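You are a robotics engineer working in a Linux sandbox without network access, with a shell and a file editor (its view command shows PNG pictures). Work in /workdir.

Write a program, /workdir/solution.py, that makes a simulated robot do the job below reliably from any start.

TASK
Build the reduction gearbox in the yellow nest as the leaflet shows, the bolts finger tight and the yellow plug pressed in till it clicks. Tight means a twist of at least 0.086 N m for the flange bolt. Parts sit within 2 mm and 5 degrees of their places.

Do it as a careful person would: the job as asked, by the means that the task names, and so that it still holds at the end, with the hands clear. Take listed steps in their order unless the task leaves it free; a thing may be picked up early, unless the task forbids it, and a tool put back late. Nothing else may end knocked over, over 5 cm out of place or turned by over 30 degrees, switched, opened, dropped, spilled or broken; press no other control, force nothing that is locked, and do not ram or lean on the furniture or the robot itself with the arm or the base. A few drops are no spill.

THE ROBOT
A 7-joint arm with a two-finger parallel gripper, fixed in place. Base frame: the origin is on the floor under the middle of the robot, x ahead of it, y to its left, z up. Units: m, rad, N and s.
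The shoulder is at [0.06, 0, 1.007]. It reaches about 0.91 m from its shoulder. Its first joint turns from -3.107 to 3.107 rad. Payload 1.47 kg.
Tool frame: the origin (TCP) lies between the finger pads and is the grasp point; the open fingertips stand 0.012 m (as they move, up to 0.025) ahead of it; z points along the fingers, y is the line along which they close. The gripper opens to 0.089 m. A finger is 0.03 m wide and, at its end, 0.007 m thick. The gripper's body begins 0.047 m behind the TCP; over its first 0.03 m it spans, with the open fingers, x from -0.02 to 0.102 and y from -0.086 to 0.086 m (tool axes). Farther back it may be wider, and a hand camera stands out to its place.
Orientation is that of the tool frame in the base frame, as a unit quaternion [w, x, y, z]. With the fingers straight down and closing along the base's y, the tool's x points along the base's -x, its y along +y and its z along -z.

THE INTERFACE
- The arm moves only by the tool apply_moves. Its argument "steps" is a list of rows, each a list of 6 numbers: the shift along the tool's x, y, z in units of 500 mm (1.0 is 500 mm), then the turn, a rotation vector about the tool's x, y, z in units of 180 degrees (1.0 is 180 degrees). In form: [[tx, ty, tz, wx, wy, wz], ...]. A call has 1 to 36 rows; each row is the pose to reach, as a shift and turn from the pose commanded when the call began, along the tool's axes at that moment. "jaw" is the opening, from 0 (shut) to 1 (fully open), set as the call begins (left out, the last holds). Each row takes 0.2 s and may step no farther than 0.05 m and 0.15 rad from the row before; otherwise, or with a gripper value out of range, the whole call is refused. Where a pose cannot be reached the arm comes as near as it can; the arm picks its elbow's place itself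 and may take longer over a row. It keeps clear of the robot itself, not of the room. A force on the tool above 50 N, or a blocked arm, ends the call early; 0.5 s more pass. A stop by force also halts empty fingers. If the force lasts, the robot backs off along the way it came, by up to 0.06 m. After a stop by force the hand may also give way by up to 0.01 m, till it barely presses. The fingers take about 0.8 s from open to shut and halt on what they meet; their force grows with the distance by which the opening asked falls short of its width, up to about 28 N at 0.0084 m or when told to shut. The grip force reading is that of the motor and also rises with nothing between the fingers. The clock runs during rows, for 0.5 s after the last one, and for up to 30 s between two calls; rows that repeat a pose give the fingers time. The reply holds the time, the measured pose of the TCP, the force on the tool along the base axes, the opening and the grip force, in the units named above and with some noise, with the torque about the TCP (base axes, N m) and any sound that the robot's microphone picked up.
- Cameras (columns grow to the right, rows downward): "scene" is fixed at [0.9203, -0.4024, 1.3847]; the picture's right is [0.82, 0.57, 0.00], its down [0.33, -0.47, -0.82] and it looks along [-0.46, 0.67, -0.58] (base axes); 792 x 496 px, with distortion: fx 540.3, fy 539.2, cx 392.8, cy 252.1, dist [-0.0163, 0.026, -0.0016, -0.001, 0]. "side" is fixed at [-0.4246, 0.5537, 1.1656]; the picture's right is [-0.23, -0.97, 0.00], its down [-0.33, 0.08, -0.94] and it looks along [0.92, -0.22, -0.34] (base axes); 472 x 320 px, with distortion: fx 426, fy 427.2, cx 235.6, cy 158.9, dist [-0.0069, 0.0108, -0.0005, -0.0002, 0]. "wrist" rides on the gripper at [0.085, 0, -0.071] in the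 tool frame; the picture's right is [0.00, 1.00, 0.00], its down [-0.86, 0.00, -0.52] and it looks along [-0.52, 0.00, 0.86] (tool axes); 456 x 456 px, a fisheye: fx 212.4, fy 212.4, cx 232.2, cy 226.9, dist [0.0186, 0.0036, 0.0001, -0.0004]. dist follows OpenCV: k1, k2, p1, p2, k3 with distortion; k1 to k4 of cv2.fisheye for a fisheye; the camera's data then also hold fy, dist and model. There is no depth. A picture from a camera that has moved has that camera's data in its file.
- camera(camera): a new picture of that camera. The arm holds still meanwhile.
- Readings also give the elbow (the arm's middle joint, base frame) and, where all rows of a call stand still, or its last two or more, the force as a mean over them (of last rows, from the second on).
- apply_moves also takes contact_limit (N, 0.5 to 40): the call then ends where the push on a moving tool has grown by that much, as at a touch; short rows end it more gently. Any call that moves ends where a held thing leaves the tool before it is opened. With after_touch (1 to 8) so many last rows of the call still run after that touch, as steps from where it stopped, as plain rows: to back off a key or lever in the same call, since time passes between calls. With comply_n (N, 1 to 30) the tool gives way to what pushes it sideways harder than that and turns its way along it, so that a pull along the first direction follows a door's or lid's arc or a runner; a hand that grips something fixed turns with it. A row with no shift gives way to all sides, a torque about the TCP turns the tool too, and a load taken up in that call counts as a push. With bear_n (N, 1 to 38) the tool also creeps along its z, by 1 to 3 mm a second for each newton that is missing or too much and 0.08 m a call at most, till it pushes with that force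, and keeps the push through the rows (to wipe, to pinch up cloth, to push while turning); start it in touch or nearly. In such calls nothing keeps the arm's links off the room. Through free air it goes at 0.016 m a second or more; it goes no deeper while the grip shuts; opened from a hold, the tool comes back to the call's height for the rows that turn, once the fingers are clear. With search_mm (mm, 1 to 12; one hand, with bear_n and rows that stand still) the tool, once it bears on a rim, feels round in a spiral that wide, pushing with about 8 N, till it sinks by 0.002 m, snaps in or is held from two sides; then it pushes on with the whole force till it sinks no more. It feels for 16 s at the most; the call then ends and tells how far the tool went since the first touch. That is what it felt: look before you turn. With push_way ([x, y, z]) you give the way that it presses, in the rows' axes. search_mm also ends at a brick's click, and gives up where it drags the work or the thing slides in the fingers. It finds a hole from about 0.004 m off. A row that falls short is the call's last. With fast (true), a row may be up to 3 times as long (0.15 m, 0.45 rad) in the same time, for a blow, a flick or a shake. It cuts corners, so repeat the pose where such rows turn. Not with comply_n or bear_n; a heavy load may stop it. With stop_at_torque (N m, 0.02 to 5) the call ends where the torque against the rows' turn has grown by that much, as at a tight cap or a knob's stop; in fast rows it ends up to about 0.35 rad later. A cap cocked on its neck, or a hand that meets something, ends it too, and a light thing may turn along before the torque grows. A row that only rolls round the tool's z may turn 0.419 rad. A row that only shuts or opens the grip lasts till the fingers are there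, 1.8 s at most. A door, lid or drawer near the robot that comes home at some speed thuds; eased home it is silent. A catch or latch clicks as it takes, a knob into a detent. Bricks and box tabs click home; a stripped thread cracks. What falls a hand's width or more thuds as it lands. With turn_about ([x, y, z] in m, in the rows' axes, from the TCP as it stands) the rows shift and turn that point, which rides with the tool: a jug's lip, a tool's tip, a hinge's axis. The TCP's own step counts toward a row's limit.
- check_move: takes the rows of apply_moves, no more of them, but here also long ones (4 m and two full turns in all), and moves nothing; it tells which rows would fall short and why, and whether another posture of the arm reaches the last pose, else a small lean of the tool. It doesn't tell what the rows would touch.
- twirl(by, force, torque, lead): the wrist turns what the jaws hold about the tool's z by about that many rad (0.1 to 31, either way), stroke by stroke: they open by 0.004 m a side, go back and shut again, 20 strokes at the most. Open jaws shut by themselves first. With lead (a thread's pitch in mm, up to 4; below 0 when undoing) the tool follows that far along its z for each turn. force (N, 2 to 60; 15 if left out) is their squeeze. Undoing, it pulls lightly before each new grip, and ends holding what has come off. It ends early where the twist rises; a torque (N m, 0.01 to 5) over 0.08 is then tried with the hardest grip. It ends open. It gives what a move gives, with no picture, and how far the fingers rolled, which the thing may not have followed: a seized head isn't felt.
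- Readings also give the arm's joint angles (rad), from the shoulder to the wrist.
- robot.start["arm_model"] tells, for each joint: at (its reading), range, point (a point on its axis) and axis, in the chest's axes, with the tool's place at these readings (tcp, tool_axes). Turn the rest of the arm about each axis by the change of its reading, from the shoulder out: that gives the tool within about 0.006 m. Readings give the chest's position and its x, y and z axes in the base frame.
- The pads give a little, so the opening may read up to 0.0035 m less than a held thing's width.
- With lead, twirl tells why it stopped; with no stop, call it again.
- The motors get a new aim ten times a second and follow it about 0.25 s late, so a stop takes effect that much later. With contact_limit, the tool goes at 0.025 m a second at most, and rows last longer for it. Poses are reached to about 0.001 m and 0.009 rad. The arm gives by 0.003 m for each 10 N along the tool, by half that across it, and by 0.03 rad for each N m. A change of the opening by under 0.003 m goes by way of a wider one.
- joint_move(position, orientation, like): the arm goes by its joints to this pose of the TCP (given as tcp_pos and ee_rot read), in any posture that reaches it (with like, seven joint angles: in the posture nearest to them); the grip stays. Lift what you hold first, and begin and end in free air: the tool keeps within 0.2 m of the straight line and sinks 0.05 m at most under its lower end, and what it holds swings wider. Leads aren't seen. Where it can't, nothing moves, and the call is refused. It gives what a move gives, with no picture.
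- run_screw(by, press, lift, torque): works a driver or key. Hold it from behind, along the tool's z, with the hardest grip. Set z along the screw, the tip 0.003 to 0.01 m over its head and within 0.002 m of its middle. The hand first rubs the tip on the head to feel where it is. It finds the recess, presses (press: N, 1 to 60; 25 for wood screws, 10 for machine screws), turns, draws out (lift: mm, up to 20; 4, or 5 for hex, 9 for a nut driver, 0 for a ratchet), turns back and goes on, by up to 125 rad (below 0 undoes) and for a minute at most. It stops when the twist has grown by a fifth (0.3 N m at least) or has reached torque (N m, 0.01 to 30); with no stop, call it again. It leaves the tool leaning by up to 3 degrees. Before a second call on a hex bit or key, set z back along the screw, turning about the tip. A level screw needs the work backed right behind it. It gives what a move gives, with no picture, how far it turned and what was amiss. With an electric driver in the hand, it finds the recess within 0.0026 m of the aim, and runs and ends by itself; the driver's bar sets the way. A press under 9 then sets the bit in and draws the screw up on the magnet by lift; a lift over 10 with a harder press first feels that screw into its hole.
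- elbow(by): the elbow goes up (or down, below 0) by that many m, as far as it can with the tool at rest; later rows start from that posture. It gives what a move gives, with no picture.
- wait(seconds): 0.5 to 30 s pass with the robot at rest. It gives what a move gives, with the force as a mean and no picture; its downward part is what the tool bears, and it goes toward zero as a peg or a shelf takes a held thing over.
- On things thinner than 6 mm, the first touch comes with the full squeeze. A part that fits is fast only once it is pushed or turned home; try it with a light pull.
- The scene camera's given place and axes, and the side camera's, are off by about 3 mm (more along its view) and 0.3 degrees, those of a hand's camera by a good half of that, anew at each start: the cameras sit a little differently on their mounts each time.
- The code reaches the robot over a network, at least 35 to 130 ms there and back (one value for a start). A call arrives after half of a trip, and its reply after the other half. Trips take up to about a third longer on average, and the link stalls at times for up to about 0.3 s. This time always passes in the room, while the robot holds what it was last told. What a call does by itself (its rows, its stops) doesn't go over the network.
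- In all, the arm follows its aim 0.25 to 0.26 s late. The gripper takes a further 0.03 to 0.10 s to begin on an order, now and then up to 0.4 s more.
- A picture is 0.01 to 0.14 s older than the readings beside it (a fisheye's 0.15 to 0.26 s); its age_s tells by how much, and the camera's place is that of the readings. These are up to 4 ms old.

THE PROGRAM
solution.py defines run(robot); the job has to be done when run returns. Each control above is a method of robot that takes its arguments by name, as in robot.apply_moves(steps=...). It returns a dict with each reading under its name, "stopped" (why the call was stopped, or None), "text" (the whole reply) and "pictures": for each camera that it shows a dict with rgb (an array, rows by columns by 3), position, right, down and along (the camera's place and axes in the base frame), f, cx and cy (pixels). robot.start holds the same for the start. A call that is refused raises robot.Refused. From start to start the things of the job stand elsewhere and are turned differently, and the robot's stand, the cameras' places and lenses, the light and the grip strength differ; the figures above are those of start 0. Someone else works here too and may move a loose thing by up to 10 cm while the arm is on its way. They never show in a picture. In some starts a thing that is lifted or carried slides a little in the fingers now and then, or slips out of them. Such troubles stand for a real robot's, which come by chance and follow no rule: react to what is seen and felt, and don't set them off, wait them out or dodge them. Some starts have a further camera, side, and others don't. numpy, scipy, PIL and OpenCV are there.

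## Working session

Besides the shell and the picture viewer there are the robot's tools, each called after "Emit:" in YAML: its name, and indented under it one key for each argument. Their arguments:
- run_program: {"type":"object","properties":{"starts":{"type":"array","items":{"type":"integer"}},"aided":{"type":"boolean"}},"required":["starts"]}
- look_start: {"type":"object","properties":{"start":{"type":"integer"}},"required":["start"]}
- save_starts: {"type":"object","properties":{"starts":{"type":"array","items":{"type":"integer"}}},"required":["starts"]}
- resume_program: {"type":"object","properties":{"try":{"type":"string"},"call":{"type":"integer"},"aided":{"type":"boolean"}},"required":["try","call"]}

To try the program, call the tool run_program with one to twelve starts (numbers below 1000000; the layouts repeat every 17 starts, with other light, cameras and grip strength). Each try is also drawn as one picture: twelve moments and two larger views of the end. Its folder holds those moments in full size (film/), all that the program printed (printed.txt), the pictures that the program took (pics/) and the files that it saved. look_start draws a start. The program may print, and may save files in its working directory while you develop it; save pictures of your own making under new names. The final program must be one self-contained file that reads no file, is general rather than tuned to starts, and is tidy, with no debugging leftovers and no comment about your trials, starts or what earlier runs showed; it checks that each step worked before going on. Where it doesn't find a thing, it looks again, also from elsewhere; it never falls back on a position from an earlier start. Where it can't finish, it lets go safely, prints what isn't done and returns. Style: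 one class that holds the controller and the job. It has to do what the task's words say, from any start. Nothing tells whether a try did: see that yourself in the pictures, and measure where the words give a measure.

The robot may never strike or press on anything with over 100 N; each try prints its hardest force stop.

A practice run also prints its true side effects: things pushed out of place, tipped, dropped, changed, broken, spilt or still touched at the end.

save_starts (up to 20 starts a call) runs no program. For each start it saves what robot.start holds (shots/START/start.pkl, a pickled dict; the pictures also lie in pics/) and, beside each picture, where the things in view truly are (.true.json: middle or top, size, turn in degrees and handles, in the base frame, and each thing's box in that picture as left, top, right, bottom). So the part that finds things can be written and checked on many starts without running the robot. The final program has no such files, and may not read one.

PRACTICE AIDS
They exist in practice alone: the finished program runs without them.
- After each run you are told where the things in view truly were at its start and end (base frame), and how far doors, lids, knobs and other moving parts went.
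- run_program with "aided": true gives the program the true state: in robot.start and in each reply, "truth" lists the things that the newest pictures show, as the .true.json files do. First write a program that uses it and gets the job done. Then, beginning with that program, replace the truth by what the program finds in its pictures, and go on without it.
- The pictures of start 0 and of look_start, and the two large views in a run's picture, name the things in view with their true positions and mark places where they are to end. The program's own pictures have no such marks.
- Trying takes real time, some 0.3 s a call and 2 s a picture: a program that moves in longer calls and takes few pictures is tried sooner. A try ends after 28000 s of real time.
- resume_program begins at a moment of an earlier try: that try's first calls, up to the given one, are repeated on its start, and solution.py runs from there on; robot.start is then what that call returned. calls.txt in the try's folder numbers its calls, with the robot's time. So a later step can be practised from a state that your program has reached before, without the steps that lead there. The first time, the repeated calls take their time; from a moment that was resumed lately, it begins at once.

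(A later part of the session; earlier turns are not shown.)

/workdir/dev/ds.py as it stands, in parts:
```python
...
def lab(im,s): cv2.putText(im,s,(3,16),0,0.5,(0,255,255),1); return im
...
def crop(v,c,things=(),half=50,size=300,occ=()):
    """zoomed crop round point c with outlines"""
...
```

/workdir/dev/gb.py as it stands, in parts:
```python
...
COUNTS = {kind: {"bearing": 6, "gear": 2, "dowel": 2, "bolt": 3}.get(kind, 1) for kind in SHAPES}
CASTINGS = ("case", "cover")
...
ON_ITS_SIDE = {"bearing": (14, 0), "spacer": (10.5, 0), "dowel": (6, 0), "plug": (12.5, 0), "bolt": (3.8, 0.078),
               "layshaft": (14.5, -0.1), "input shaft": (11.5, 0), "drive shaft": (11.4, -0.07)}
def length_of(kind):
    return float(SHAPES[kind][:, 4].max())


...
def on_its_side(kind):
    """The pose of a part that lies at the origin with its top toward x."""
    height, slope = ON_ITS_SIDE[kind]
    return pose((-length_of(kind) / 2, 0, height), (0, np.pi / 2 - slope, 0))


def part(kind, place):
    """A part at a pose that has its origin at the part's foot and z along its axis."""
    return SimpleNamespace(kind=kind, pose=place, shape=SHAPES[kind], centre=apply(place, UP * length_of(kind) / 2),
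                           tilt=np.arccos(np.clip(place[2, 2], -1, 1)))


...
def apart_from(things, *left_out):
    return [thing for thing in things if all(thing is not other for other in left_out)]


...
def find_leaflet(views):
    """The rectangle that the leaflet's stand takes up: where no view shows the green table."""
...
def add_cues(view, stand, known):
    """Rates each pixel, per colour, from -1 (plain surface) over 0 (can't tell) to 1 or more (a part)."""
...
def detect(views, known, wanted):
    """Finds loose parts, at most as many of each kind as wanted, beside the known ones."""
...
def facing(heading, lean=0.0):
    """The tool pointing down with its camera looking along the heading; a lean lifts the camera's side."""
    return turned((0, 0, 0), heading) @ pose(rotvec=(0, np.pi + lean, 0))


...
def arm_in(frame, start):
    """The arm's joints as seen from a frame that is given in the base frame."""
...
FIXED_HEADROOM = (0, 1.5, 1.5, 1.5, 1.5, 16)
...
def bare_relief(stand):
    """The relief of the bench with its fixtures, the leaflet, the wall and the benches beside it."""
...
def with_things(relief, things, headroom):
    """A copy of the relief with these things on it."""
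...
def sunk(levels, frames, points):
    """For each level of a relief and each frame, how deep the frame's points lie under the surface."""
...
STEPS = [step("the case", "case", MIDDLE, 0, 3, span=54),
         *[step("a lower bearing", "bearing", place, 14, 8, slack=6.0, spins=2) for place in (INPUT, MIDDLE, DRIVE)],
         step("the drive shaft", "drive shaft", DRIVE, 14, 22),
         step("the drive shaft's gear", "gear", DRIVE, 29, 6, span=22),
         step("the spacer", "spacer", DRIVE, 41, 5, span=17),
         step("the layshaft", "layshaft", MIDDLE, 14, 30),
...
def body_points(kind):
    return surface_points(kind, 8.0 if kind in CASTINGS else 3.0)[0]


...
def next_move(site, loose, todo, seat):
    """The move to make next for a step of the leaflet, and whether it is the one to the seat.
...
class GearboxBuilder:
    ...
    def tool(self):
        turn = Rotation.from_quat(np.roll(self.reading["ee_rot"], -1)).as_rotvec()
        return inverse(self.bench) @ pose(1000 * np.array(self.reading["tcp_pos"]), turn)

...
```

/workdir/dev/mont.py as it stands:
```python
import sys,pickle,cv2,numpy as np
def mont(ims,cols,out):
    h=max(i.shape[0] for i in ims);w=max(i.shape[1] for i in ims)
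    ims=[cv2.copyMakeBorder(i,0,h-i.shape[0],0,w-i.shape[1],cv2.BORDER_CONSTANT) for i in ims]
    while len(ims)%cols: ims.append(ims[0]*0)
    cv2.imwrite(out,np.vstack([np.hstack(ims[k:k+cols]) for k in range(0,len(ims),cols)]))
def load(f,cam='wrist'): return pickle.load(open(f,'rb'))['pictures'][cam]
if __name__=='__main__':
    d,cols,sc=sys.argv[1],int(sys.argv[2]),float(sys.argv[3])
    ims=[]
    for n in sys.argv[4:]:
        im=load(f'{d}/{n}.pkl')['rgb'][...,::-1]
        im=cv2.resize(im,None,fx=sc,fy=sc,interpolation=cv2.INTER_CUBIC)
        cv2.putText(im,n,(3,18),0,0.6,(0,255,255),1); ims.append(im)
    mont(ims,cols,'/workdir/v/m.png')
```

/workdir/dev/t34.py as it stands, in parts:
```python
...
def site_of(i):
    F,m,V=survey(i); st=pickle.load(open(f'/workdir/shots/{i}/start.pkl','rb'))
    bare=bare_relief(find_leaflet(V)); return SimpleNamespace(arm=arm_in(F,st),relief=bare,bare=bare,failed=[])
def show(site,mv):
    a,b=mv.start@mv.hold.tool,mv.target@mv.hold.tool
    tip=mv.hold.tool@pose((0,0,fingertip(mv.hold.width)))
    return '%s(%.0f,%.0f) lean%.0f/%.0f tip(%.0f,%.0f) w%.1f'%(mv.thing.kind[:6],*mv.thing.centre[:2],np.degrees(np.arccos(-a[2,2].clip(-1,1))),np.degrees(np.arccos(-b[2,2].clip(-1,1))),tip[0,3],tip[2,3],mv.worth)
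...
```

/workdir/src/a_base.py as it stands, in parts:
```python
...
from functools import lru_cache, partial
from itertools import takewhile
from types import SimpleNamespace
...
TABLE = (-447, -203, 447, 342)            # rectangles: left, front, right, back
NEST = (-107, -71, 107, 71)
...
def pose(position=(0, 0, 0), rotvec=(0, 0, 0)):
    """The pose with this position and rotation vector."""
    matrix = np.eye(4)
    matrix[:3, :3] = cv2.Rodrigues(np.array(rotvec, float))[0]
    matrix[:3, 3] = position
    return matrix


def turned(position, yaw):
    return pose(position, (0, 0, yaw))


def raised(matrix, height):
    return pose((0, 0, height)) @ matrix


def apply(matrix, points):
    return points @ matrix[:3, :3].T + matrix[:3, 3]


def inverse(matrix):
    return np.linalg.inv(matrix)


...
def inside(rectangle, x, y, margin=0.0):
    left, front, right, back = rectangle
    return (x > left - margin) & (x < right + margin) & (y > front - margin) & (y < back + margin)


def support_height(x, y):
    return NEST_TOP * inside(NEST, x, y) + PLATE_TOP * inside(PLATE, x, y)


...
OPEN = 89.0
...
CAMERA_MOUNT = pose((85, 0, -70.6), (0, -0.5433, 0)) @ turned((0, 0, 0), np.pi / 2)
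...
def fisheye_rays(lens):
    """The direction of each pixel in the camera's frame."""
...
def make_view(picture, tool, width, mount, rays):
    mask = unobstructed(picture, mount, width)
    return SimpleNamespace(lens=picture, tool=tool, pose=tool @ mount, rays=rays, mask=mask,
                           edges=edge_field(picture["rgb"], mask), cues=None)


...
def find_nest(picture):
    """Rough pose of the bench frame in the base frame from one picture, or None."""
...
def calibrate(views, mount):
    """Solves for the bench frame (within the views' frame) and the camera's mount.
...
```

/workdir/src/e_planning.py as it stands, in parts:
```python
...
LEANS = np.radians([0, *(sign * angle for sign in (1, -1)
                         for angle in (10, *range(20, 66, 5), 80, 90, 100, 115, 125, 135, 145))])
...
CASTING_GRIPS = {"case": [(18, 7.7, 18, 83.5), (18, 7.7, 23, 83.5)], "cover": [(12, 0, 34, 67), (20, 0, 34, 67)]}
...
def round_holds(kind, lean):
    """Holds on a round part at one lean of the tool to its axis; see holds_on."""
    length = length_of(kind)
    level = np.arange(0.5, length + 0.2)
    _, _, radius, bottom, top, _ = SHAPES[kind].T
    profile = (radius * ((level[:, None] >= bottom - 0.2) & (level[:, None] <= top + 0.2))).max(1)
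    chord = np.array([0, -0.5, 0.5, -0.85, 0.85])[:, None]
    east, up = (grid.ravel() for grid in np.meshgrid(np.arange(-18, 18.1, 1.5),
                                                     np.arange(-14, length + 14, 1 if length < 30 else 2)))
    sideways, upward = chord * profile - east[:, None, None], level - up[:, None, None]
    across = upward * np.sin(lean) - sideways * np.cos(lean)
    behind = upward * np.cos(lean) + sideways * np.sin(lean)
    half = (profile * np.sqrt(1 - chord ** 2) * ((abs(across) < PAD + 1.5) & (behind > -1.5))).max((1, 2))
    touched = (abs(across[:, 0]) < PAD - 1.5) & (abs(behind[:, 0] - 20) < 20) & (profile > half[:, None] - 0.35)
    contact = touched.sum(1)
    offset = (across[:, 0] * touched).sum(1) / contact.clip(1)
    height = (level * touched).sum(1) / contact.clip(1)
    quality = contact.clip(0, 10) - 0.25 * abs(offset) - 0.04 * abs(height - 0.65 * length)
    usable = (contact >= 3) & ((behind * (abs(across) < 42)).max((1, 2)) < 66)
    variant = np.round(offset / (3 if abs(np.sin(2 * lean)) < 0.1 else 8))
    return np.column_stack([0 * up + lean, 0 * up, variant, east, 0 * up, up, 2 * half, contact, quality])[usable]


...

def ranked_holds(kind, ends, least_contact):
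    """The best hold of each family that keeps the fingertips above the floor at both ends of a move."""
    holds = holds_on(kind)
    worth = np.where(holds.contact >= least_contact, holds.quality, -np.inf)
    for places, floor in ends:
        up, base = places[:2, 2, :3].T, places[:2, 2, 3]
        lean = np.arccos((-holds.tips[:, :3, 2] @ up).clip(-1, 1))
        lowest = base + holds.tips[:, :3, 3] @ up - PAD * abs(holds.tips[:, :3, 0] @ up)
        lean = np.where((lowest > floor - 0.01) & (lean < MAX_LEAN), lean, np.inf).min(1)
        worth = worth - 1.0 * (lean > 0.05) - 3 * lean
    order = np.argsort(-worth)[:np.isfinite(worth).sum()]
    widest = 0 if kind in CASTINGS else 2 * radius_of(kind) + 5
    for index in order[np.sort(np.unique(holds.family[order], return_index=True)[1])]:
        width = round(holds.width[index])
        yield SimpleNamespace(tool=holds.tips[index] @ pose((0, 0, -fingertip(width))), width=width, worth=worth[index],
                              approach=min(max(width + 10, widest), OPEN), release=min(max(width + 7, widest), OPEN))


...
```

```bash
cd /workdir && cat src/b_parts.py
```

```text
# ------------------------------------------------------------------ the parts

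STEEL, BLACK, BRASS, YELLOW, RED, SHADE, HOLE = range(7)
BOLT_HOLES = [(-70, 0), (68, 30), (68, -30)]
DOWEL_HOLES = [(18, 40), (-30, -36)]


def lathe(*sections):
    """A round part from sections (radius, from, to, colour); later ones show on earlier ones."""
    return [(0, 0, *section) for section in sections]


def posts(places, *section):
    return [(x, y, *section) for x, y in places]


def shell(inset, *section):
    """The pear-shaped outline that case and cover share."""
    return [(x, 0, min(34.0, 34 + 0.24 * x) - inset, *section) for x in np.linspace(-37.5, 37.5, 9)]


# Every part is a union of upright cylinders (x, y, radius, from, to, colour) standing on z = 0.
SHAPES = {kind: np.array(cylinders, np.float32) for kind, cylinders in {
    "case": shell(0, 0, 26, STEEL) + posts(BOLT_HOLES, 10, 0, 26, STEEL) + posts(DOWEL_HOLES, 9.8, 0, 26, STEEL)
    + shell(5.5, 25, 26, SHADE) + posts(BOLT_HOLES, 3.8, 25, 26, HOLE) + posts(DOWEL_HOLES, 5.8, 25, 26, HOLE),
    "cover": shell(0.7, 0, 43, STEEL) + posts(BOLT_HOLES, 9.5, 0, 54, STEEL) + posts(DOWEL_HOLES, 9.8, 0, 12.4, STEEL)
    + posts([(x, 0) for x in np.linspace(-37.5, 37.5, 9)], 19.4, 43, 54, STEEL)
    + posts(BOLT_HOLES, 4.2, 53, 54, HOLE) + posts([(-37.5, 0), (37.5, 0)], 7, 53, 54, HOLE)
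    + lathe((8.8, 53, 54, HOLE)) + posts(DOWEL_HOLES, 5.8, 11.4, 12.4, HOLE),
    "bearing": lathe((14, 0, 11.4, STEEL), (12.1, 0, 11.4, RED), (7.8, 0, 11.4, SHADE), (5.7, 0, 11.4, HOLE)),
    "gear": lathe((24.4, 0, 11.5, STEEL), (7.5, 0, 11.5, HOLE)),
    "spacer": lathe((10.6, 0, 18, BRASS), (7.3, 0, 18, HOLE)),
    "dowel": lathe((5.6, 0.6, 21.2, BLACK)),
    "plug": lathe((9, 0, 6, YELLOW), (12.6, 6, 16, YELLOW), (10, 15, 16, BRASS)),
    "bolt": lathe((3.8, 0, 60.5, BRASS), (8.9, 60.5, 62, BRASS), (6.4, 62, 71, BRASS)),
    "layshaft": lathe((5.7, 0.5, 11, STEEL), (8.3, 11, 32, STEEL), (12.8, 15, 28, STEEL), (7.5, 32, 45, STEEL),
                      (5.2, 45, 57, STEEL)),
    "input shaft": lathe((5.7, 0.5, 11, STEEL), (8.4, 11, 46, STEEL), (12.8, 31, 43, STEEL), (5.7, 46, 70.5, STEEL),
                         (5.1, 70.5, 87.5, BLACK)),
    "drive shaft": lathe((5.7, 0.5, 12, STEEL), (10.5, 12, 14, STEEL), (7.5, 14, 45, STEEL), (5.6, 45, 71, STEEL),
                         (5.2, 71, 87.5, BLACK)),
}.items()}
COUNTS = {kind: {"bearing": 6, "gear": 2, "dowel": 2, "bolt": 3}.get(kind, 1) for kind in SHAPES}
CASTINGS = ("case", "cover")
# How a part rests on its side: the height of its foot's middle and the slope of its axis. The layshaft
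# may lie level or tipped; taken to lie halfway, it stays up when stood on its foot from either.
ON_ITS_SIDE = {"bearing": (14, 0), "spacer": (10.5, 0), "dowel": (6, 0), "plug": (12.5, 0), "bolt": (3.8, 0.078),
               "layshaft": (14.5, -0.1), "input shaft": (11.5, 0), "drive shaft": (11.4, -0.07)}


def length_of(kind):
    return float(SHAPES[kind][:, 4].max())


def radius_of(kind):
    return float((np.hypot(*SHAPES[kind][:, :2].T) + SHAPES[kind][:, 2]).max())


def extent_of(kind):
    return max(radius_of(kind), length_of(kind) / 2)


def on_its_side(kind):
    """The pose of a part that lies at the origin with its top toward x."""
    height, slope = ON_ITS_SIDE[kind]
    return pose((-length_of(kind) / 2, 0, height), (0, np.pi / 2 - slope, 0))


def part(kind, place):
    """A part at a pose that has its origin at the part's foot and z along its axis."""
    return SimpleNamespace(kind=kind, pose=place, shape=SHAPES[kind], centre=apply(place, UP * length_of(kind) / 2),
                           tilt=np.arccos(np.clip(place[2, 2], -1, 1)))


def moved(thing, motion):
    return part(thing.kind, motion @ thing.pose)


def apart_from(things, *left_out):
    return [thing for thing in things if all(thing is not other for other in left_out)]


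def cast(shape, origin, directions):
    """How far each ray goes before it meets the shape (inf if never), and which cylinder it meets."""
    x, y, radius, bottom, top = shape[:, :5].T
    ox, oy = origin[0] - x, origin[1] - y
    dx, dy, dz = directions.T[..., None] + 1e-7
    a, b = dx * dx + dy * dy, dx * ox + dy * oy
    square = b * b - a * (ox * ox + oy * oy - radius * radius)
    root = np.sqrt(square.clip(0))
    low, high = (bottom - origin[2]) / dz, (top - origin[2]) / dz
    enter = np.maximum((-b - root) / a, np.minimum(low, high))
    leave = np.minimum((root - b) / a, np.maximum(low, high))
    enter = np.where((square > 0) & (enter < leave) & (enter > 0), enter - 1e-3 * np.arange(len(x)), np.inf)
    return enter.min(1), enter.argmin(1)


def distance_to(thing, origin, directions):
    return cast(thing.shape, apply(inverse(thing.pose), origin), directions @ thing.pose[:3, :3])


def silhouette(view, thing, limit=np.inf):
    """At most about limit of the pixels that show the thing.

    Returns their rows, columns, points and colours, and how many pixels each stands for.
    """
    x, y, radius, bottom, top = thing.shape[:, :5].T
    box = [(a, b, c) for a in np.linspace((x - radius).min(), (x + radius).max(), 3)
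           for b in np.linspace((y - radius).min(), (y + radius).max(), 3)
           for c in np.linspace(bottom.min(), top.max(), 3)]
    u, v = project(view, apply(thing.pose, np.array(box)))
    left, right = np.clip([u.min() - 1, u.max() + 2], 0, view.mask.shape[1]).astype(int)
    upper, lower = np.clip([v.min() - 1, v.max() + 2], 0, view.mask.shape[0]).astype(int)
    stride = int(np.sqrt((right - left) * (lower - upper) / limit)) + 1
    rows, columns = np.mgrid[upper:lower:stride, left:right:stride].reshape(2, -1)
    directions = view.rays[rows, columns] @ view.pose[:3, :3].T.astype(np.float32)
    distance, index = distance_to(thing, view.pose[:3, 3], directions)
    hit = np.isfinite(distance)
    points = view.pose[:3, 3] + directions[hit] * distance[hit, None]
    return rows[hit], columns[hit], points, thing.shape[index[hit], 5].astype(int), stride * stride
```

```bash
cd /workdir && cat > dev/replay.py <<'EOF'
from ds import *
from t34 import show
def load_run(name):
    d=glob.glob(f'/workdir/runs/{name}*')[0]
    fs=sorted(glob.glob(d+'/pics/*wrist.png'),key=lambda s:int(s.split('/')[-1].split('_')[0]))
    n=sum(l.split()[3]=='camera' for l in list(open(d+'/calls.txt'))[1:])
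    def pic(f):
        p=json.load(open(f[:-4]+'.json')); p['rgb']=cv2.imread(f)[...,::-1].copy(); return p
    start={c:pic(f'{d}/pics/000_{c}.png') for c in ('scene','wrist')}
    return d,fs[1:],pic,start
def cam_pose(p):
    M=np.eye(4); M[:3,:3]=np.array([p['right'],p['down'],p['along']]).T; U,_,Vt=np.linalg.svd(M[:3,:3]); M[:3,:3]=U@Vt; M[:3,3]=np.array(p['position'])*1e3; return M
def prepare(name,layout):
    d,fs,pic,start=load_run(name); rays=fisheye_rays(start['wrist'])
    F=find_nest(start['scene'])
    def view(i,F,m):
        p=pic(fs[i]); return make_view(p,inverse(F)@cam_pose(p)@inverse(CAMERA_MOUNT),OPEN,m,rays)
    V=[view(i,F,CAMERA_MOUNT) for i in range(12)]
    c,m,n=calibrate(V,CAMERA_MOUNT); F=F@c
    V=[view(i,F,m) for i in range(12)]; stand=find_leaflet(V)
    st=pickle.load(open(f'/workdir/shots/{layout}/start.pkl','rb'))
    bare=bare_relief(stand)
    return SimpleNamespace(view=lambda i:view(i,F,m),stand=stand,site=SimpleNamespace(arm=arm_in(F,st),relief=bare,bare=bare,failed=[]),n=len(fs),F=F)
if __name__=='__main__':
    R=prepare('026_start145',9); print(R.n,R.site.arm.shoulder)
    case=pose((0,0,12)); built=[part(s.kind,case@s.seat) for s in STEPS[:18]]
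    R.site.relief=with_things(R.site.bare,built,FIXED_HEADROOM)
    for a in (63,75,87):
        V=[R.view(i) for i in range(a,a+12)]
        for v in V: add_cues(v,R.stand,built)
        wanted={k:c-sum(t.kind==k for t in built) for k,c in COUNTS.items()}
        L=detect(V,built,wanted)
        print(a,[(t.kind,t.centre.round(),t.pose[:3,2].round(2)) for t in L])
        mv,fin=next_move(R.site,L,STEPS[18],case@STEPS[18].seat); print(mv and show(R.site,mv),fin)
        if a==63:
            pickle.dump([(t.kind,t.pose) for t in L],open('data/l145.pkl','wb'))
            mont([lab(crop(v,np.array([135,10,4.]),[t for t in L if t.kind=='bolt'],60,300),str(i)) for i,v in enumerate(V)],4,'v/m.png')
EOF
cd dev && sed -n 40,60p ds.py; cd .. && python3 dev/replay.py
```

```text
    """zoomed crop round point c with outlines"""
    u,w=project(v,np.array([c])); d=np.linalg.norm(c-v.pose[:3,3]); h=half*212/d; s=size/2/h
    A=np.array([[s,0,size/2-s*u[0]],[0,s,size/2-s*w[0]]],np.float32); im=cv2.warpAffine(bgr(v),A,(size,size),flags=cv2.INTER_CUBIC)
    for k,th in enumerate(things):
        p,_=outline(v,th,occ)
        if len(p):
            for a,b in zip(*project(v,p)): cv2.circle(im,(int((s*a+A[0,2])*8),int((s*b+A[1,2])*8)),6,[(0,0,255),(255,255,0),(255,0,255)][k%3],-1,cv2.LINE_AA,3)
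    return im
def runview(run,n,cues=True):
    d=glob.glob(f'/workdir/runs/{run}*')[0]; P=pickle.load(open(f'{d}/views/{n}.pkl','rb'))
    lens=dict(P['lens'],rgb=np.ascontiguousarray(cv2.imread(f'{d}/views/{n}.png')[...,::-1]))
    v=make_view(lens,P['tool'],P['width'],P['mount'],fisheye_rays(lens)); v.P=P
    v.loose=[part(*a) for a in P['loose']]; v.built=[part(*a) for a in P['built']]
    if cues: add_cues(v,P['stand'],v.loose+v.built)
    return v
def cueimg(v,ch=-1):
    c=v.cues[ch]; return np.dstack([(-c).clip(0,1)*255,c.clip(0,1)*255,c.clip(0,1)*255]).astype(np.uint8)
160 [  69.68 -436.83  277.1 ]
63 [('plug', array([  78., -176.,    8.]), array([0., 0., 1.])), ('bolt', array([137.,   8.,   7.]), array([-0.18,  0.98,  0.08]))]
None False
75 [('plug', array([  78., -176.,    8.]), array([0., 0., 1.])), ('bolt', array([137.,   8.,   7.]), array([-0.16,  0.98,  0.08]))]
None False
87 [('plug', array([  78., -176.,    8.]), array([0., 0., 1.])), ('bolt', array([137.,   8.,   7.]), array([-0.15,  0.99,  0.08]))]
None False
```

View /workdir/v/m.png

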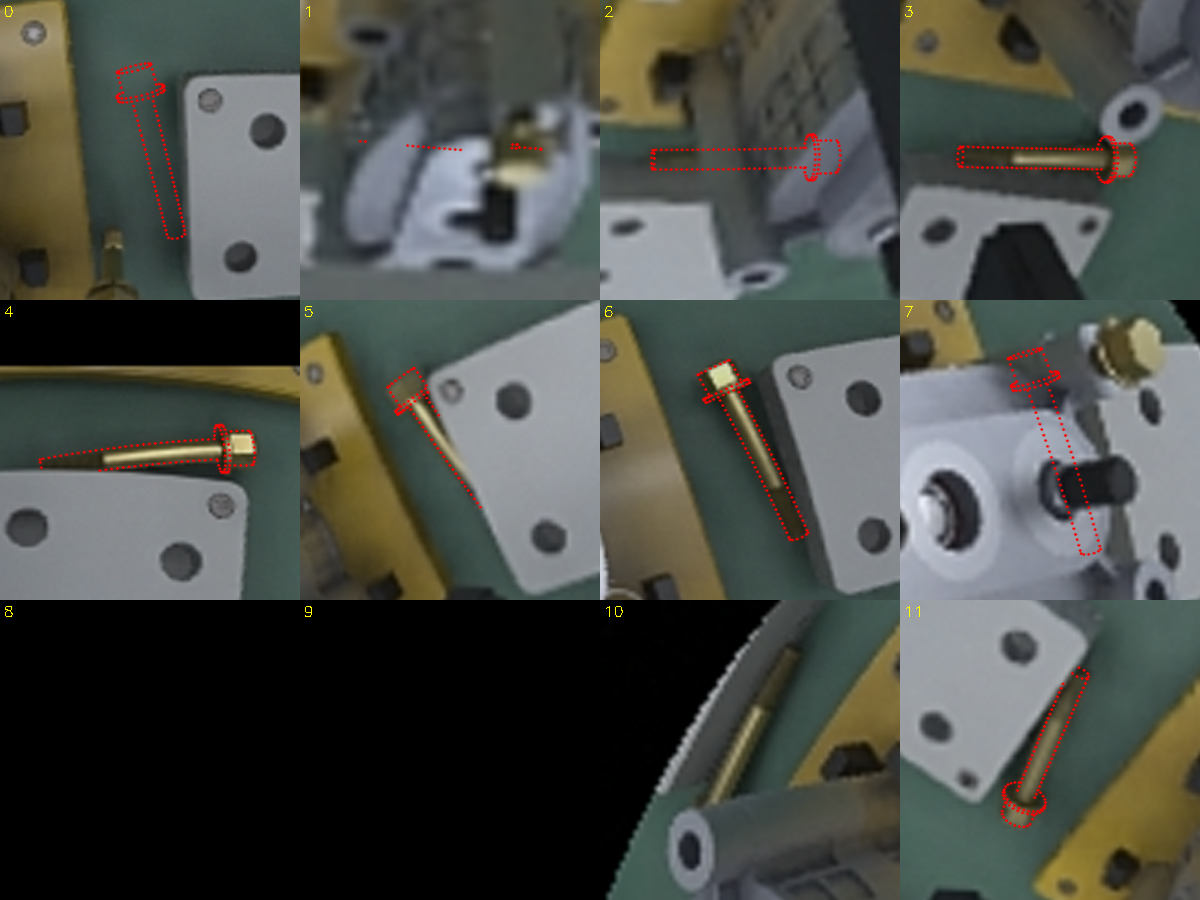

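```bash
cd /workdir && cat src/d_arm.py; grep -n "^TABLE\|^NEST\|^PLATE\|^AREA\|^OPEN\|def support_height" -A1 src/a_base.py
```

```text
# -------------------------------------------------------------------- the arm

WRIST, WRIST_OFFSET = 246.8, 76.0         # the wrist's pitch axis lies this far behind and beside the TCP
REACH = 613.0                             # from the shoulder to that axis
ROW_SHIFT, ROW_TURN = 44.0, 0.135         # the most that one row moves the tool


def facing(heading, lean=0.0):
    """The tool pointing down with its camera looking along the heading; a lean lifts the camera's side."""
    return turned((0, 0, 0), heading) @ pose(rotvec=(0, np.pi + lean, 0))


def swing_and_heading(tool):
    """Splits the tool's orientation into a lean from straight down (a rotation vector) and a heading."""
    across = np.cross(-UP, tool[:3, 2])
    sine = np.linalg.norm(across)
    swing = across / (sine + 1e-9) * np.arctan2(sine, -tool[2, 2])
    return swing, bearing_of(-apply(pose(rotvec=-swing), tool[:3, 0]))


def pose_from(axes, metres):
    matrix = np.eye(4)
    matrix[:3] = np.column_stack([*axes, 1000 * np.array(metres)])
    return matrix


def arm_in(frame, start):
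    """The arm's joints as seen from a frame that is given in the base frame."""
    model = start["arm_model"]
    chest = inverse(frame) @ pose_from(start["chest axes"], start["chest position"])
    axes, points = np.array(model["axis"]) @ chest[:3, :3].T, apply(chest, 1000 * np.array(model["point"]))
    return SimpleNamespace(axes=axes / np.linalg.norm(axes, axis=1, keepdims=True), points=points, shoulder=points[0],
                           tool=chest @ pose_from(model["tool_axes"], model["tcp"]), yaw=rotvec_of(chest)[2],
                           at=np.array(model["at"]), limits=np.array(model["range"]))


def shoulder_to_wrist(arm, tools):
    return tools[..., :3, 3] - WRIST * tools[..., :3, 2] - arm.shoulder


def stretch(arm, tools):
    """How far the arm has to stretch for these poses of the tool."""
    span = shoulder_to_wrist(arm, tools)
    along = (span * tools[..., :3, 2]).sum(-1)
    return np.hypot(np.sqrt((span * span).sum(-1) - along ** 2) - WRIST_OFFSET, along)


def posture(arm, tool):
    """Joint angles for the pose with the elbow on top, and whether they reach it with room to spare."""
    azimuth = bearing_of(shoulder_to_wrist(arm, tool))
    angles = np.array([wrap(azimuth - arm.yaw), 0.4, 0, 1.6, 0, 1.1,
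                       wrap(azimuth - swing_and_heading(tool)[1] + np.pi)])
    free = [0, 1, 3, 4, 5, 6]
    for _ in range(30):
        motion, axes, points = np.eye(4), [], []
        for axis, point, change in zip(arm.axes, arm.points, angles - arm.at):
            axes.append(motion[:3, :3] @ axis)
            points.append(apply(motion, point))
            turn = pose(rotvec=axis * change)
            motion = motion @ pose(point - apply(turn, point)) @ turn
        reached = motion @ arm.tool
        error = np.r_[tool[:3, 3] - reached[:3, 3], 300 * rotvec_of(tool @ inverse(reached))]
        if np.linalg.norm(error) < 1:
            break
        jacobian = np.c_[np.cross(axes, reached[:3, 3] - points), 300 * np.array(axes)].T[:, free]
        change = np.linalg.solve(jacobian.T @ jacobian + 100 * np.eye(6), jacobian.T @ error)
        angles[free] += change * min(1, 0.4 / abs(change).max())
    angles[6] = wrap(angles[6])
    spare = np.minimum(angles - arm.limits[:, 0], arm.limits[:, 1] - angles)
    return angles, np.linalg.norm(error) < 1 and (spare > (0.1, 0.1, 0, 0.1, 0.3, 0.1, 0.3)).all() and angles[5] > 0.3


def line(start, goal, stride):
    """Rows from one pose to another, at most stride apart."""
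    offset = inverse(start) @ goal
    shift, turn = offset[:3, 3], rotvec_of(offset)
    count = int(max(np.linalg.norm(shift) / stride, np.linalg.norm(turn) / ROW_TURN)) + 1
    return [start @ pose(shift * index / count, turn * index / count) for index in range(1, count + 1)]


# ------------------------------------------------------------ keeping clear

AREA = (-680, -260, 680, 360)
AREA_GRID = np.meshgrid(np.arange(AREA[0], AREA[2]), np.arange(AREA[1], AREA[3]), sparse=True)
# A relief holds the height of the bench, a millimetre a cell, once for each of these margins round things.
MARGINS = (0, 2, 4, 6, 10, 14)
FIXED_HEADROOM = (0, 1.5, 1.5, 1.5, 1.5, 16)
LOOSE_HEADROOM = (0, 2, 4, 6, 10, 16)
WALL_MARGINS = (0, 14, 14, 14, 14, 6)     # the last level is for routes, which can't go over the wall


def widened(heights, headroom):
    return np.array([cv2.dilate(heights, disc(margin)) + extra for margin, extra in zip(MARGINS, headroom)], np.float32)


def bare_relief(stand):
    """The relief of the bench with its fixtures, the leaflet, the wall and the benches beside it."""
    x, y = AREA_GRID
    heights = support_height(x, y).astype(np.float32)
    leaflet = inside(stand, x, y) * ((y - stand[1]) * LEAFLET_SLOPE + 5).clip(0, LEAFLET_TOP)
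    for other in (leaflet, 60 * (abs(x) > TABLE[2] + 80), 400 * (abs(x) > TABLE[2] + 195)):
        np.maximum(heights, other, out=heights, casting="unsafe")
    for east, north in POSTS:
        heights[np.hypot(x - east, y - north) < 7] = POST_TOP
    walls = np.array([2000 * (y > TABLE[3] - margin) for margin in WALL_MARGINS], np.float32)
    return np.maximum(widened(heights, FIXED_HEADROOM), walls)


def with_things(relief, things, headroom):
    """A copy of the relief with these things on it."""
    relief = relief.copy()
    for thing in things:
        if not hasattr(thing, "patch"):
            span = int(np.hypot(radius_of(thing.kind), length_of(thing.kind) / 2)) + MARGINS[-1] + 2
            east, north = np.round(thing.centre[:2]).astype(int) - AREA[:2]
            cells = np.s_[max(north - span, 0):north + span, max(east - span, 0):east + span]
            x, y = np.broadcast_arrays(AREA_GRID[0][:, cells[1]], AREA_GRID[1][cells[0]])
            above = np.array([*thing.centre[:2], 1e5])
            sight = np.column_stack([x.ravel(), y.ravel(), 0 * x.ravel()]) - above
            sight /= np.linalg.norm(sight, axis=1, keepdims=True)
            tops = above[2] + sight[:, 2] * distance_to(thing, above, sight)[0]
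            thing.patch = cells, widened(tops.clip(-100).reshape(x.shape).astype(np.float32), 0 * np.array(MARGINS))
        cells, patch = thing.patch
        for level, extra in enumerate(headroom):
            np.maximum(relief[level][cells], patch[level] + extra, out=relief[level][cells])
    return relief


def sunk(levels, frames, points):
    """For each level of a relief and each frame, how deep the frame's points lie under the surface."""
    frames = np.asarray(frames, np.float32)
    x, y, z = np.moveaxis(frames[:, :3, :3] @ np.asarray(points, np.float32).T + frames[:, :3, 3:], 1, 0)
    rows, columns = levels.shape[1:]
    cells = (y - AREA[1] + 0.5).astype(np.int32).clip(0, rows - 1) * columns \
        + (x - AREA[0] + 0.5).astype(np.int32).clip(0, columns - 1)
    return np.array([(level.ravel()[cells] - z).max(1) for level in levels])


def room(relief, frames, points):
    """For each frame, how many of the margins round things its points stay out of."""
    return (sunk(relief[1:-1], frames, points) <= 0).sum(0)


@lru_cache(None)
def hand_points(*widths):
    """Points all over the hand, with its fingers at each of these openings."""
    points = []
    for box in BODY_BOXES + [box for width in widths for box in finger_boxes(width)]:
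        spacing = 12 if box[5] <= -170 else 8 if box[5] < -45 else 5
        ends = np.reshape(box, (3, 2))
        lines = [np.linspace(low, high, int((high - low) / spacing) + 2) for low, high in ends]
        grid = np.stack(np.meshgrid(*lines), -1)
        points.append(grid[((grid == ends[:, 0]) | (grid == ends[:, 1])).any(-1)])
    return np.vstack([np.vstack(points), np.vstack(points) * (1, -1, 1)])


def route(arm, relief, start, goal, turn, points, lowest):
    """Rows that take the tool over everything, from above the start to the goal or to a safe height above it.

    The way is straight, or round the front of the leaflet if that keeps it lower or within reach.
    """
    (swing, heading), (goal_swing, _) = swing_and_heading(start), swing_and_heading(goal)
    rotation = abs(turn) + np.linalg.norm(goal_swing - swing)

    def tools_at(keys):
        return [pose((x, y, z), swing + done * (goal_swing - swing)) @ facing(heading + done * turn)
                for x, y, z, done in keys]

    def resampled(keys, share):
        change = np.diff(keys, axis=0)
        rows = np.maximum(np.linalg.norm(change[:, :3], axis=1) / ROW_SHIFT, change[:, 3] * rotation / ROW_TURN)
        rows = np.r_[0, np.cumsum(rows + 1e-6)]
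        marks = np.linspace(0, rows[-1], int(rows[-1] / share) + 2)
        return np.column_stack([np.interp(marks, rows, column) for column in keys.T])

    (x0, y0), (x1, y1) = start[:2, 3], goal[:2, 3]
    ways = []
    for corners in ([], [(x0, min(y0, 0), 0, 0), (x1, min(y1, 0), 0, 1)]):
        keys = resampled(np.array([(x0, y0, 0, 0), *corners, (x1, y1, 0, 1)]), 0.3)
        needed = sunk(relief[-1:], tools_at(keys), points)[0]
        hover = max(needed[-1], goal[2, 3])
        needed = maximum_filter1d(np.r_[max(needed[0], start[2, 3]), needed[1:-1], hover], 5).clip(lowest)
        keys[:, 2] = np.minimum(np.maximum.accumulate(needed), np.maximum.accumulate(needed[::-1])[::-1])
        strain = max(stretch(arm, np.array(tools_at(keys))).max() - REACH, 0)
        ways.append((len(keys) + needed.max() / 2 + 5 * strain, len(corners), keys, hover))
    _, _, keys, hover = min(ways, key=lambda way: way[:2])
    across, end = tools_at(resampled(keys, 1.0)), raised(goal, hover - goal[2, 3])
    return line(start, across[0], 16) + across + across[-1:] + line(across[-1], end, 30)
27:TABLE_HEIGHT = 730.0
28:NEST_TOP, PLATE_TOP = 12.0, 21.7
29:TABLE = (-447, -203, 447, 342)            # rectangles: left, front, right, back
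30:NEST = (-107, -71, 107, 71)
31:PLATE = (147, -51, 377, 39)
32-LABEL = (-38, -69, 38, -51)
--
92:def support_height(x, y):
93-    return NEST_TOP * inside(NEST, x, y) + PLATE_TOP * inside(PLATE, x, y)
--
98:OPEN = 89.0
99-PAD = 16.0                                # half the width of a finger
```

```bash
cd /workdir && cat > dev/t50.py <<'EOF'
# landing near the pick place, slid off fixtures: how often is there no plan?
from t34 import *
def clash(t,others,site):
    R=with_things(site.relief[:1],others,(0,)); return sunk(R,[raised(t.pose,2.5)],body_points(t.kind))[0,0]>0
def cases(seed,N):
  rng=np.random.default_rng(seed); 
  for i in rng.permutation(17)[:6]:
    site=site_of(int(i))
    for trial in range(N):
        loose=[part(k,p) for k,p in pickle.load(open(f'data/found{i}.pkl','rb'))]
        k=int(rng.choice([4,6,7,9,13,14,16,17,18,19])); case=pose((0,0,12)); built=[]
        for todo in STEPS[:k+1]:
            c=sorted((t for t in loose if t.kind==todo.kind),key=lambda t:np.linalg.norm(t.centre-site.arm.shoulder))
            loose=apart_from(loose,*c[:1])
            if todo is not STEPS[k]: built.append(part(todo.kind,case@todo.seat))
        if not c: continue
        site.relief=with_things(site.bare,built,FIXED_HEADROOM)
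        loose=[t for t in loose if t.kind!=todo.kind and not inside(NEST,*t.centre[:2])]
        for _ in range(100):
            xy=c[0].centre[:2]+rng.normal(0,40,2); yaw=rng.uniform(0,7)
            mk=lambda xy,yaw,h:part(todo.kind,turned((*xy,h),yaw)@on_its_side(todo.kind))
            h=support_height(*xy); t=mk(xy,yaw,h)
            if not inside(TABLE,*xy,-20) or xy[1]>130: continue
            if not clash(t,loose+built,site): break
            opts=sorted(((np.hypot(dx,dy)+25*abs(dw),dx,dy,dw) for dx in range(-21,22,3) for dy in range(-21,22,3) for dw in np.arange(-.9,.91,.15)))
            R=with_things(site.relief[:1],loose,(0,)); P=body_points(t.kind)
            S=sunk(R,[raised(turned((xy[0]+dx,xy[1]+dy,h),yaw+dw)@on_its_side(todo.kind),2.5) for _,dx,dy,dw in opts],P)[0]
            if (S<=0).any():
                _,dx,dy,dw=opts[np.argmax(S<=0)]; t=mk(xy+(dx,dy),yaw+dw,h)
                if support_height(*t.centre[:2])==h: break
        yield int(i),site,k,todo,t,loose,c[0]
if __name__=='__main__':
  tot={};bad=[]
  for i,site,k,todo,t,loose,src in cases(int(sys.argv[1]),int(sys.argv[2])):
    loose=loose+[t]; l0=loose; case=pose((0,0,12))
    for n in range(8):
        mv,final=next_move(site,loose,todo,case@todo.seat)
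        if mv is None or final: break
        loose=apart_from(loose,mv.thing)+[part(mv.thing.kind,mv.target)]
    a=tot.setdefault(t.kind,[0,0]); a[0]+=1; a[1]+=not final
    if not final:
        print('L',i,'step',k,t.kind,t.centre.round(),'axis',t.pose[:3,2].round(1),'from',src.centre[:2].round(),'n',n,flush=True)
        bad.append((i,k,[(o.kind,o.pose) for o in l0]))
  print(tot); pickle.dump(bad,open(f'data/bad{sys.argv[1]}.pkl','wb'))
EOF
nproc; free -m | head -2; (timeout 560 python3 dev/t50.py 1 14 > v/t50_1.txt 2>&1 & timeout 560 python3 dev/t50.py 2 14 > v/t50_2.txt 2>&1 & wait); cat v/t50_?.txt
```

```text
2
               total        used        free      shared  buff/cache   available
Mem:            3987         403        3471          13         384        3583
L 1 step 4 drive shaft [318.  47.   8.] axis [-1.  -0.1 -0.1] from [317.  19.] n 0
L 1 step 17 bolt [-7. 60. 19.] axis [-1.  -0.1  0.1] from [-33.  81.] n 0
L 1 step 14 dowel [36. 46. 18.] axis [ 0.7 -0.7  0. ] from [-0. -5.] n 0
L 10 step 13 dowel [119. -59.   6.] axis [ 0.8 -0.6  0. ] from [137. -69.] n 0
L 10 step 19 plug [-63. 129.  12.] axis [1.  0.2 0. ] from [-31.  99.] n 0
L 10 step 19 plug [ 5. 85. 12.] axis [ 0.9 -0.5  0. ] from [-31.  99.] n 0
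L 10 step 13 dowel [120. -38.   6.] axis [ 0.6 -0.8  0. ] from [137. -69.] n 0
L 10 step 18 bolt [198.  48.   7.] axis [1.  0.1 0.1] from [263.  89.] n 0
L 10 step 14 dowel [388.  -3.   6.] axis [0.7 0.7 0. ] from [393. -45.] n 0
L 14 step 13 dowel [ -5. -47.  18.] axis [-0.5 -0.9  0. ] from [-16. -40.] n 0
L 15 step 17 bolt [100. -34.  19.] axis [-0.7 -0.7  0.1] from [130. -91.] n 0
L 15 step 14 dowel [-50.  89.   6.] axis [ 0.3 -1.   0. ] from [-52. 100.] n 0
L 7 step 19 plug [-46. -56.  24.] axis [ 1.  -0.2  0. ] from [-44. -92.] n 0
L 7 step 13 dowel [ 42. -48.  18.] axis [-0.4  0.9  0. ] from [ 11. -50.] n 0
L 15 step 19 plug [53. 96. 12.] axis [1.  0.2 0. ] from [ 36. 107.] n 0
L 15 step 14 dowel [-17.  96.   6.] axis [-0.5  0.9  0. ] from [-52. 100.] n 0
L 15 step 9 input shaft [399.  -7.  12.] axis [-0. -1.  0.] from [441. -45.] n 0
L 15 step 19 plug [38. 83. 12.] axis [-0.9  0.4  0. ] from [ 36. 107.] n 0
L 15 step 19 plug [10. 85. 12.] axis [-1.   0.3  0. ] from [ 36. 107.] n 0
L 15 step 19 plug [89. 87. 12.] axis [-0.8 -0.6  0. ] from [ 36. 107.] n 0
L 15 step 14 dowel [31. 86.  6.] axis [1.  0.1 0. ] from [-52. 100.] n 0
L 7 step 13 dowel [-21. -85.   6.] axis [1.  0.1 0. ] from [ 11. -50.] n 0
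L 10 step 9 input shaft [279. -74.  12.] axis [0.9 0.4 0. ] from [276. -62.] n 0
L 2 step 18 bolt [127. 120.   7.] axis [ 1.  -0.   0.1] from [67. 87.] n 0
L 2 step 13 dowel [-30. -97.   6.] axis [-0.1  1.   0. ] from [ 12. -59.] n 0
{'dowel': [19, 4], 'plug': [7, 4], 'bolt': [23, 1], 'spacer': [12, 0], 'drive shaft': [9, 0], 'input shaft': [8, 2], 'layshaft': [6, 0]}
```

```bash
cd /workdir && cp -r src dev/src_v026 && python3 - <<'EOF'
import re
p='src/e_planning.py'; s=open(p).read()
old=s[s.index('@lru_cache(None)\ndef holds_on'):s.index('def ranked_holds')]
new='''def endwise_holds(kind):
    """Holds from above on the two ends of a lying part, for where its sides can't be got at; see holds_on."""
    frame, rows = inverse(on_its_side(kind)), []
    for heading, skew, aside in product((np.pi / 2, -np.pi / 2), (0, -0.17, 0.17), (0, -7, 7, -13, 13)):
        tips = frame @ pose((0, aside, 2)) @ facing(heading + skew)
        rows.append((*Rotation.from_matrix(tips[:3, :3]).as_euler("ZYX"), aside, *tips[:3, 3], length_of(kind), 3,
                     -6 * abs(skew) - 0.1 * abs(aside)))
    return rows


@lru_cache(None)
def holds_on(kind):
    """The ways to hold a part, in its own frame.

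    Each has the fingertips' pose, the width held, the length of the contact and a quality.
    Holds of one family differ only a little.
    """
    if kind in CASTINGS:
        table = np.array([(lean, spin, rank, *(grip[:3] + 8 * facing(spin, lean)[:3, 2]), grip[3], 10, 10 - rank)
                          for rank, grip in enumerate(CASTING_GRIPS[kind])
                          for lean in LEANS[abs(LEANS) < 0.75] for spin in (0, np.pi)])
    else:
        table = np.vstack([round_holds(kind, lean) for lean in LEANS])
    table = np.c_[table[:, 1], np.pi + table[:, 0], 0 * table[:, 0], table[:, 2:]]
    if kind in ON_ITS_SIDE and length_of(kind) < OPEN - 10:
        table = np.vstack([table, endwise_holds(kind)])
    tips = np.tile(np.eye(4), (len(table), 1, 1))
    tips[:, :3, :3], tips[:, :3, 3] = Rotation.from_euler("ZYX", table[:, :3]).as_matrix(), table[:, 4:7]
    family = np.unique(table[:, :4], axis=0, return_inverse=True)[1].ravel()
    return SimpleNamespace(tips=tips, width=table[:, 7], contact=table[:, 8], quality=table[:, 9], family=family)


'''
s=s.replace(old,new); open(p,'w').write(s)
p='src/a_base.py'; s=open(p).read()
s=s.replace('from itertools import takewhile','from itertools import product, takewhile'); open(p,'w').write(s)
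EOF
grep -n "^from\|^import" src/a_base.py; cat build.sh; sed -n 95,125p src/a_base.py
```

```text
12:from contextlib import suppress
13:from functools import lru_cache, partial
14:from itertools import product, takewhile
15:from types import SimpleNamespace
17:import cv2
18:import numpy as np
19:from scipy.ndimage import maximum_filter1d
20:from scipy.optimize import least_squares
21:from scipy.spatial.transform import Rotation
#!/bin/sh
# build.sh [dev]: joins the parts into solution.py
cd /workdir; cat src/[a-y]_*.py > dev/gb.py
if [ "$1" = dev ]; then cat dev/gb.py src/z_shim.py > solution.py; elif [ "$1" = final ]; then cp dev/gb.py solution.py; fi

# ------------------------------------------------------------------- the hand

OPEN = 89.0
PAD = 16.0                                # half the width of a finger
CAMERA_MOUNT = pose((85, 0, -70.6), (0, -0.5433, 0)) @ turned((0, 0, 0), np.pi / 2)


def fingertip(width):
    """How far the fingertips stand ahead of the TCP at this opening."""
    return np.sqrt(55.0 ** 2 - (35.465 - (OPEN - width) / 2) ** 2) - 30.04


def finger_boxes(width):
    """One finger with its linkage, as boxes x0, x1, y0, y1, z0, z1 in the tool frame."""
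    y, z = width / 2, fingertip(width)
    return [(-PAD, PAD, y, y + 7.5, z - 41, z), (-9, 9, y, y + 14.5, z - 45, z - 8),
            (-14, 14, max(y - 2, 0), y + 18, -50, z - 41), (-13, 13, y + 6, y + 31, -60, z - 51),
            (-8, 8, y + 6, y + 42, -70, z - 58), (-8, 8, y + 6, y + 51, -80, z - 65)]


# The hand's body, its camera and the wrist (the halves with y > 0).
BODY_BOXES = [(-24, 31, 0, 52, -75, -47), (-38, 38, 0, 53, -170, -75), (-59, -38, 0, 18, -120, -81),
              (74, 111, 0, 15, -101, -66), (38, 74, 0, 7, -128, -92), (-50, 50, 0, 55, -290, -170)]

# ------------------------------------------------------------------- pictures


def distort(lens, x, y, z):
    """Pixel coordinates of points given in a camera's own frame."""
    k = [float(value) for value in lens["dist"]]
```

```bash
cd /workdir && python3 - <<'EOF'
p='src/e_planning.py'; s=open(p).read()
old=s[s.index('    return np.column_stack([0 * up + lean'):s.index('def ranked_holds')]
new='''    zero = 0 * up
    return np.column_stack([zero, zero + lean, zero, variant, east, zero, up, 2 * half, contact, quality])[usable]


def endwise_holds(kind):
    """Holds from above on the two ends of a lying part, for where its sides can't be got at; see holds_on."""
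    if kind not in ON_ITS_SIDE or length_of(kind) > OPEN - 10:
        return []
    return [(0, ON_ITS_SIDE[kind][1] - np.pi / 2, roll + skew, aside, *apply(inverse(on_its_side(kind)), (0, aside, 2)),
             length_of(kind), 3, -6 * abs(skew) - 0.1 * abs(aside))
            for roll in (np.pi / 2, -np.pi / 2) for skew in (0, -0.17, 0.17) for aside in (0, -7, 7, -13, 13)]


@lru_cache(None)
def holds_on(kind):
    """The ways to hold a part, in its own frame.

    They are made from rows of spin, lean, roll, variant, the fingertips' place, the width held, the
    length of the contact and a quality. Those that agree in the first four are of one family.
    """
    if kind in CASTINGS:
        table = np.array([(spin, lean, 0, rank, *(grip[:3] + 8 * facing(spin, lean)[:3, 2]), grip[3], 10, 10 - rank)
                          for rank, grip in enumerate(CASTING_GRIPS[kind])
                          for lean in LEANS[abs(LEANS) < 0.75] for spin in (0, np.pi)])
    else:
        table = np.vstack([*(round_holds(kind, lean) for lean in LEANS), *endwise_holds(kind)])
    tips = np.tile(np.eye(4), (len(table), 1, 1))
    tips[:, :3, :3], tips[:, :3, 3] = Rotation.from_euler("ZYZ", table[:, :3] + (0, np.pi, 0)).as_matrix(), table[:, 4:7]
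    family = np.unique(table[:, :4], axis=0, return_inverse=True)[1].ravel()
    return SimpleNamespace(tips=tips, width=table[:, 7], contact=table[:, 8], quality=table[:, 9], family=family)


'''
s=s.replace(old,new); open(p,'w').write(s)
p='src/a_base.py'; s=open(p).read()
s=s.replace('from itertools import product, takewhile','from itertools import takewhile'); open(p,'w').write(s)
EOF
./build.sh; cat > dev/t51.py <<'EOF'
from t34 import *
bad=[b for f in sys.argv[1:] for b in pickle.load(open(f,'rb'))]; sites={}
case=pose((0,0,12))
for i,k,L in bad:
    if i not in sites: sites={i:site_of(i)}
    site=sites[i]; loose=[part(*a) for a in L]; t=loose[-1]; todo=STEPS[k]; t0=time.time()
    site.relief=with_things(site.bare,[part(s.kind,case@s.seat) for s in STEPS[:k]],FIXED_HEADROOM); out=[]
    for n in range(8):
        mv,final=next_move(site,loose,todo,case@todo.seat)
        if mv is None or final: break
        out.append(show(site,mv)+' E'*int(abs(mv.hold.tool[2,1])>.5)); loose=apart_from(loose,mv.thing)+[part(mv.thing.kind,mv.target)]
    print('L',i,k,t.kind,t.centre.round(),t.pose[:3,2].round(1),'S',site.arm.shoulder[:2].round(),'ok' if final else 'FAIL',out[:1],len(out),'%.0fs'%(time.time()-t0),flush=True)
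EOF
python3 - <<'EOF'
import pickle
pickle.dump([(9,18,pickle.load(open('/workdir/data/l145.pkl','rb')))],open('/workdir/data/bad0.pkl','wb'))
EOF
ls data/bad*; timeout 550 python3 dev/t51.py data/bad*.pkl
```

```text
data/bad0.pkl
data/bad2.pkl
L 9 18 bolt [137.   8.   7.] [-0.2  1.   0.1] S [  70. -438.] FAIL [] 0 25s
L 15 19 plug [53. 96. 12.] [1.  0.2 0. ] S [ 112. -456.] FAIL [] 0 26s
L 15 14 dowel [-17.  96.   6.] [-0.5  0.9  0. ] S [ 112. -456.] ok ['dowel(-17,96) lean0/0 tip(4,11) w1.5 E'] 2 4s
L 15 9 input shaft [399.  -7.  12.] [-0. -1.  0.] S [ 112. -456.] FAIL [] 0 21s
L 15 19 plug [38. 83. 12.] [-0.9  0.4  0. ] S [ 112. -456.] FAIL [] 0 21s
L 15 19 plug [10. 85. 12.] [-1.   0.3  0. ] S [ 112. -456.] FAIL [] 0 21s
L 15 19 plug [89. 87. 12.] [-0.8 -0.6  0. ] S [ 112. -456.] FAIL [] 0 26s
L 15 14 dowel [31. 86.  6.] [1.  0.1 0. ] S [ 112. -456.] FAIL [] 0 11s
L 7 13 dowel [-21. -85.   6.] [1.  0.1 0. ] S [  13. -555.] ok ['plug(-44,-92) lean10/10 tip(12,5) w11.6'] 3 19s
L 10 9 input shaft [279. -74.  12.] [0.9 0.4 0. ] S [  62. -506.] FAIL [] 0 26s
L 2 18 bolt [127. 120.   7.] [ 1.  -0.   0.1] S [  13. -556.] FAIL [] 0 23s
L 2 13 dowel [-30. -97.   6.] [-0.1  1.   0. ] S [  13. -556.] FAIL [] 0 22s
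```

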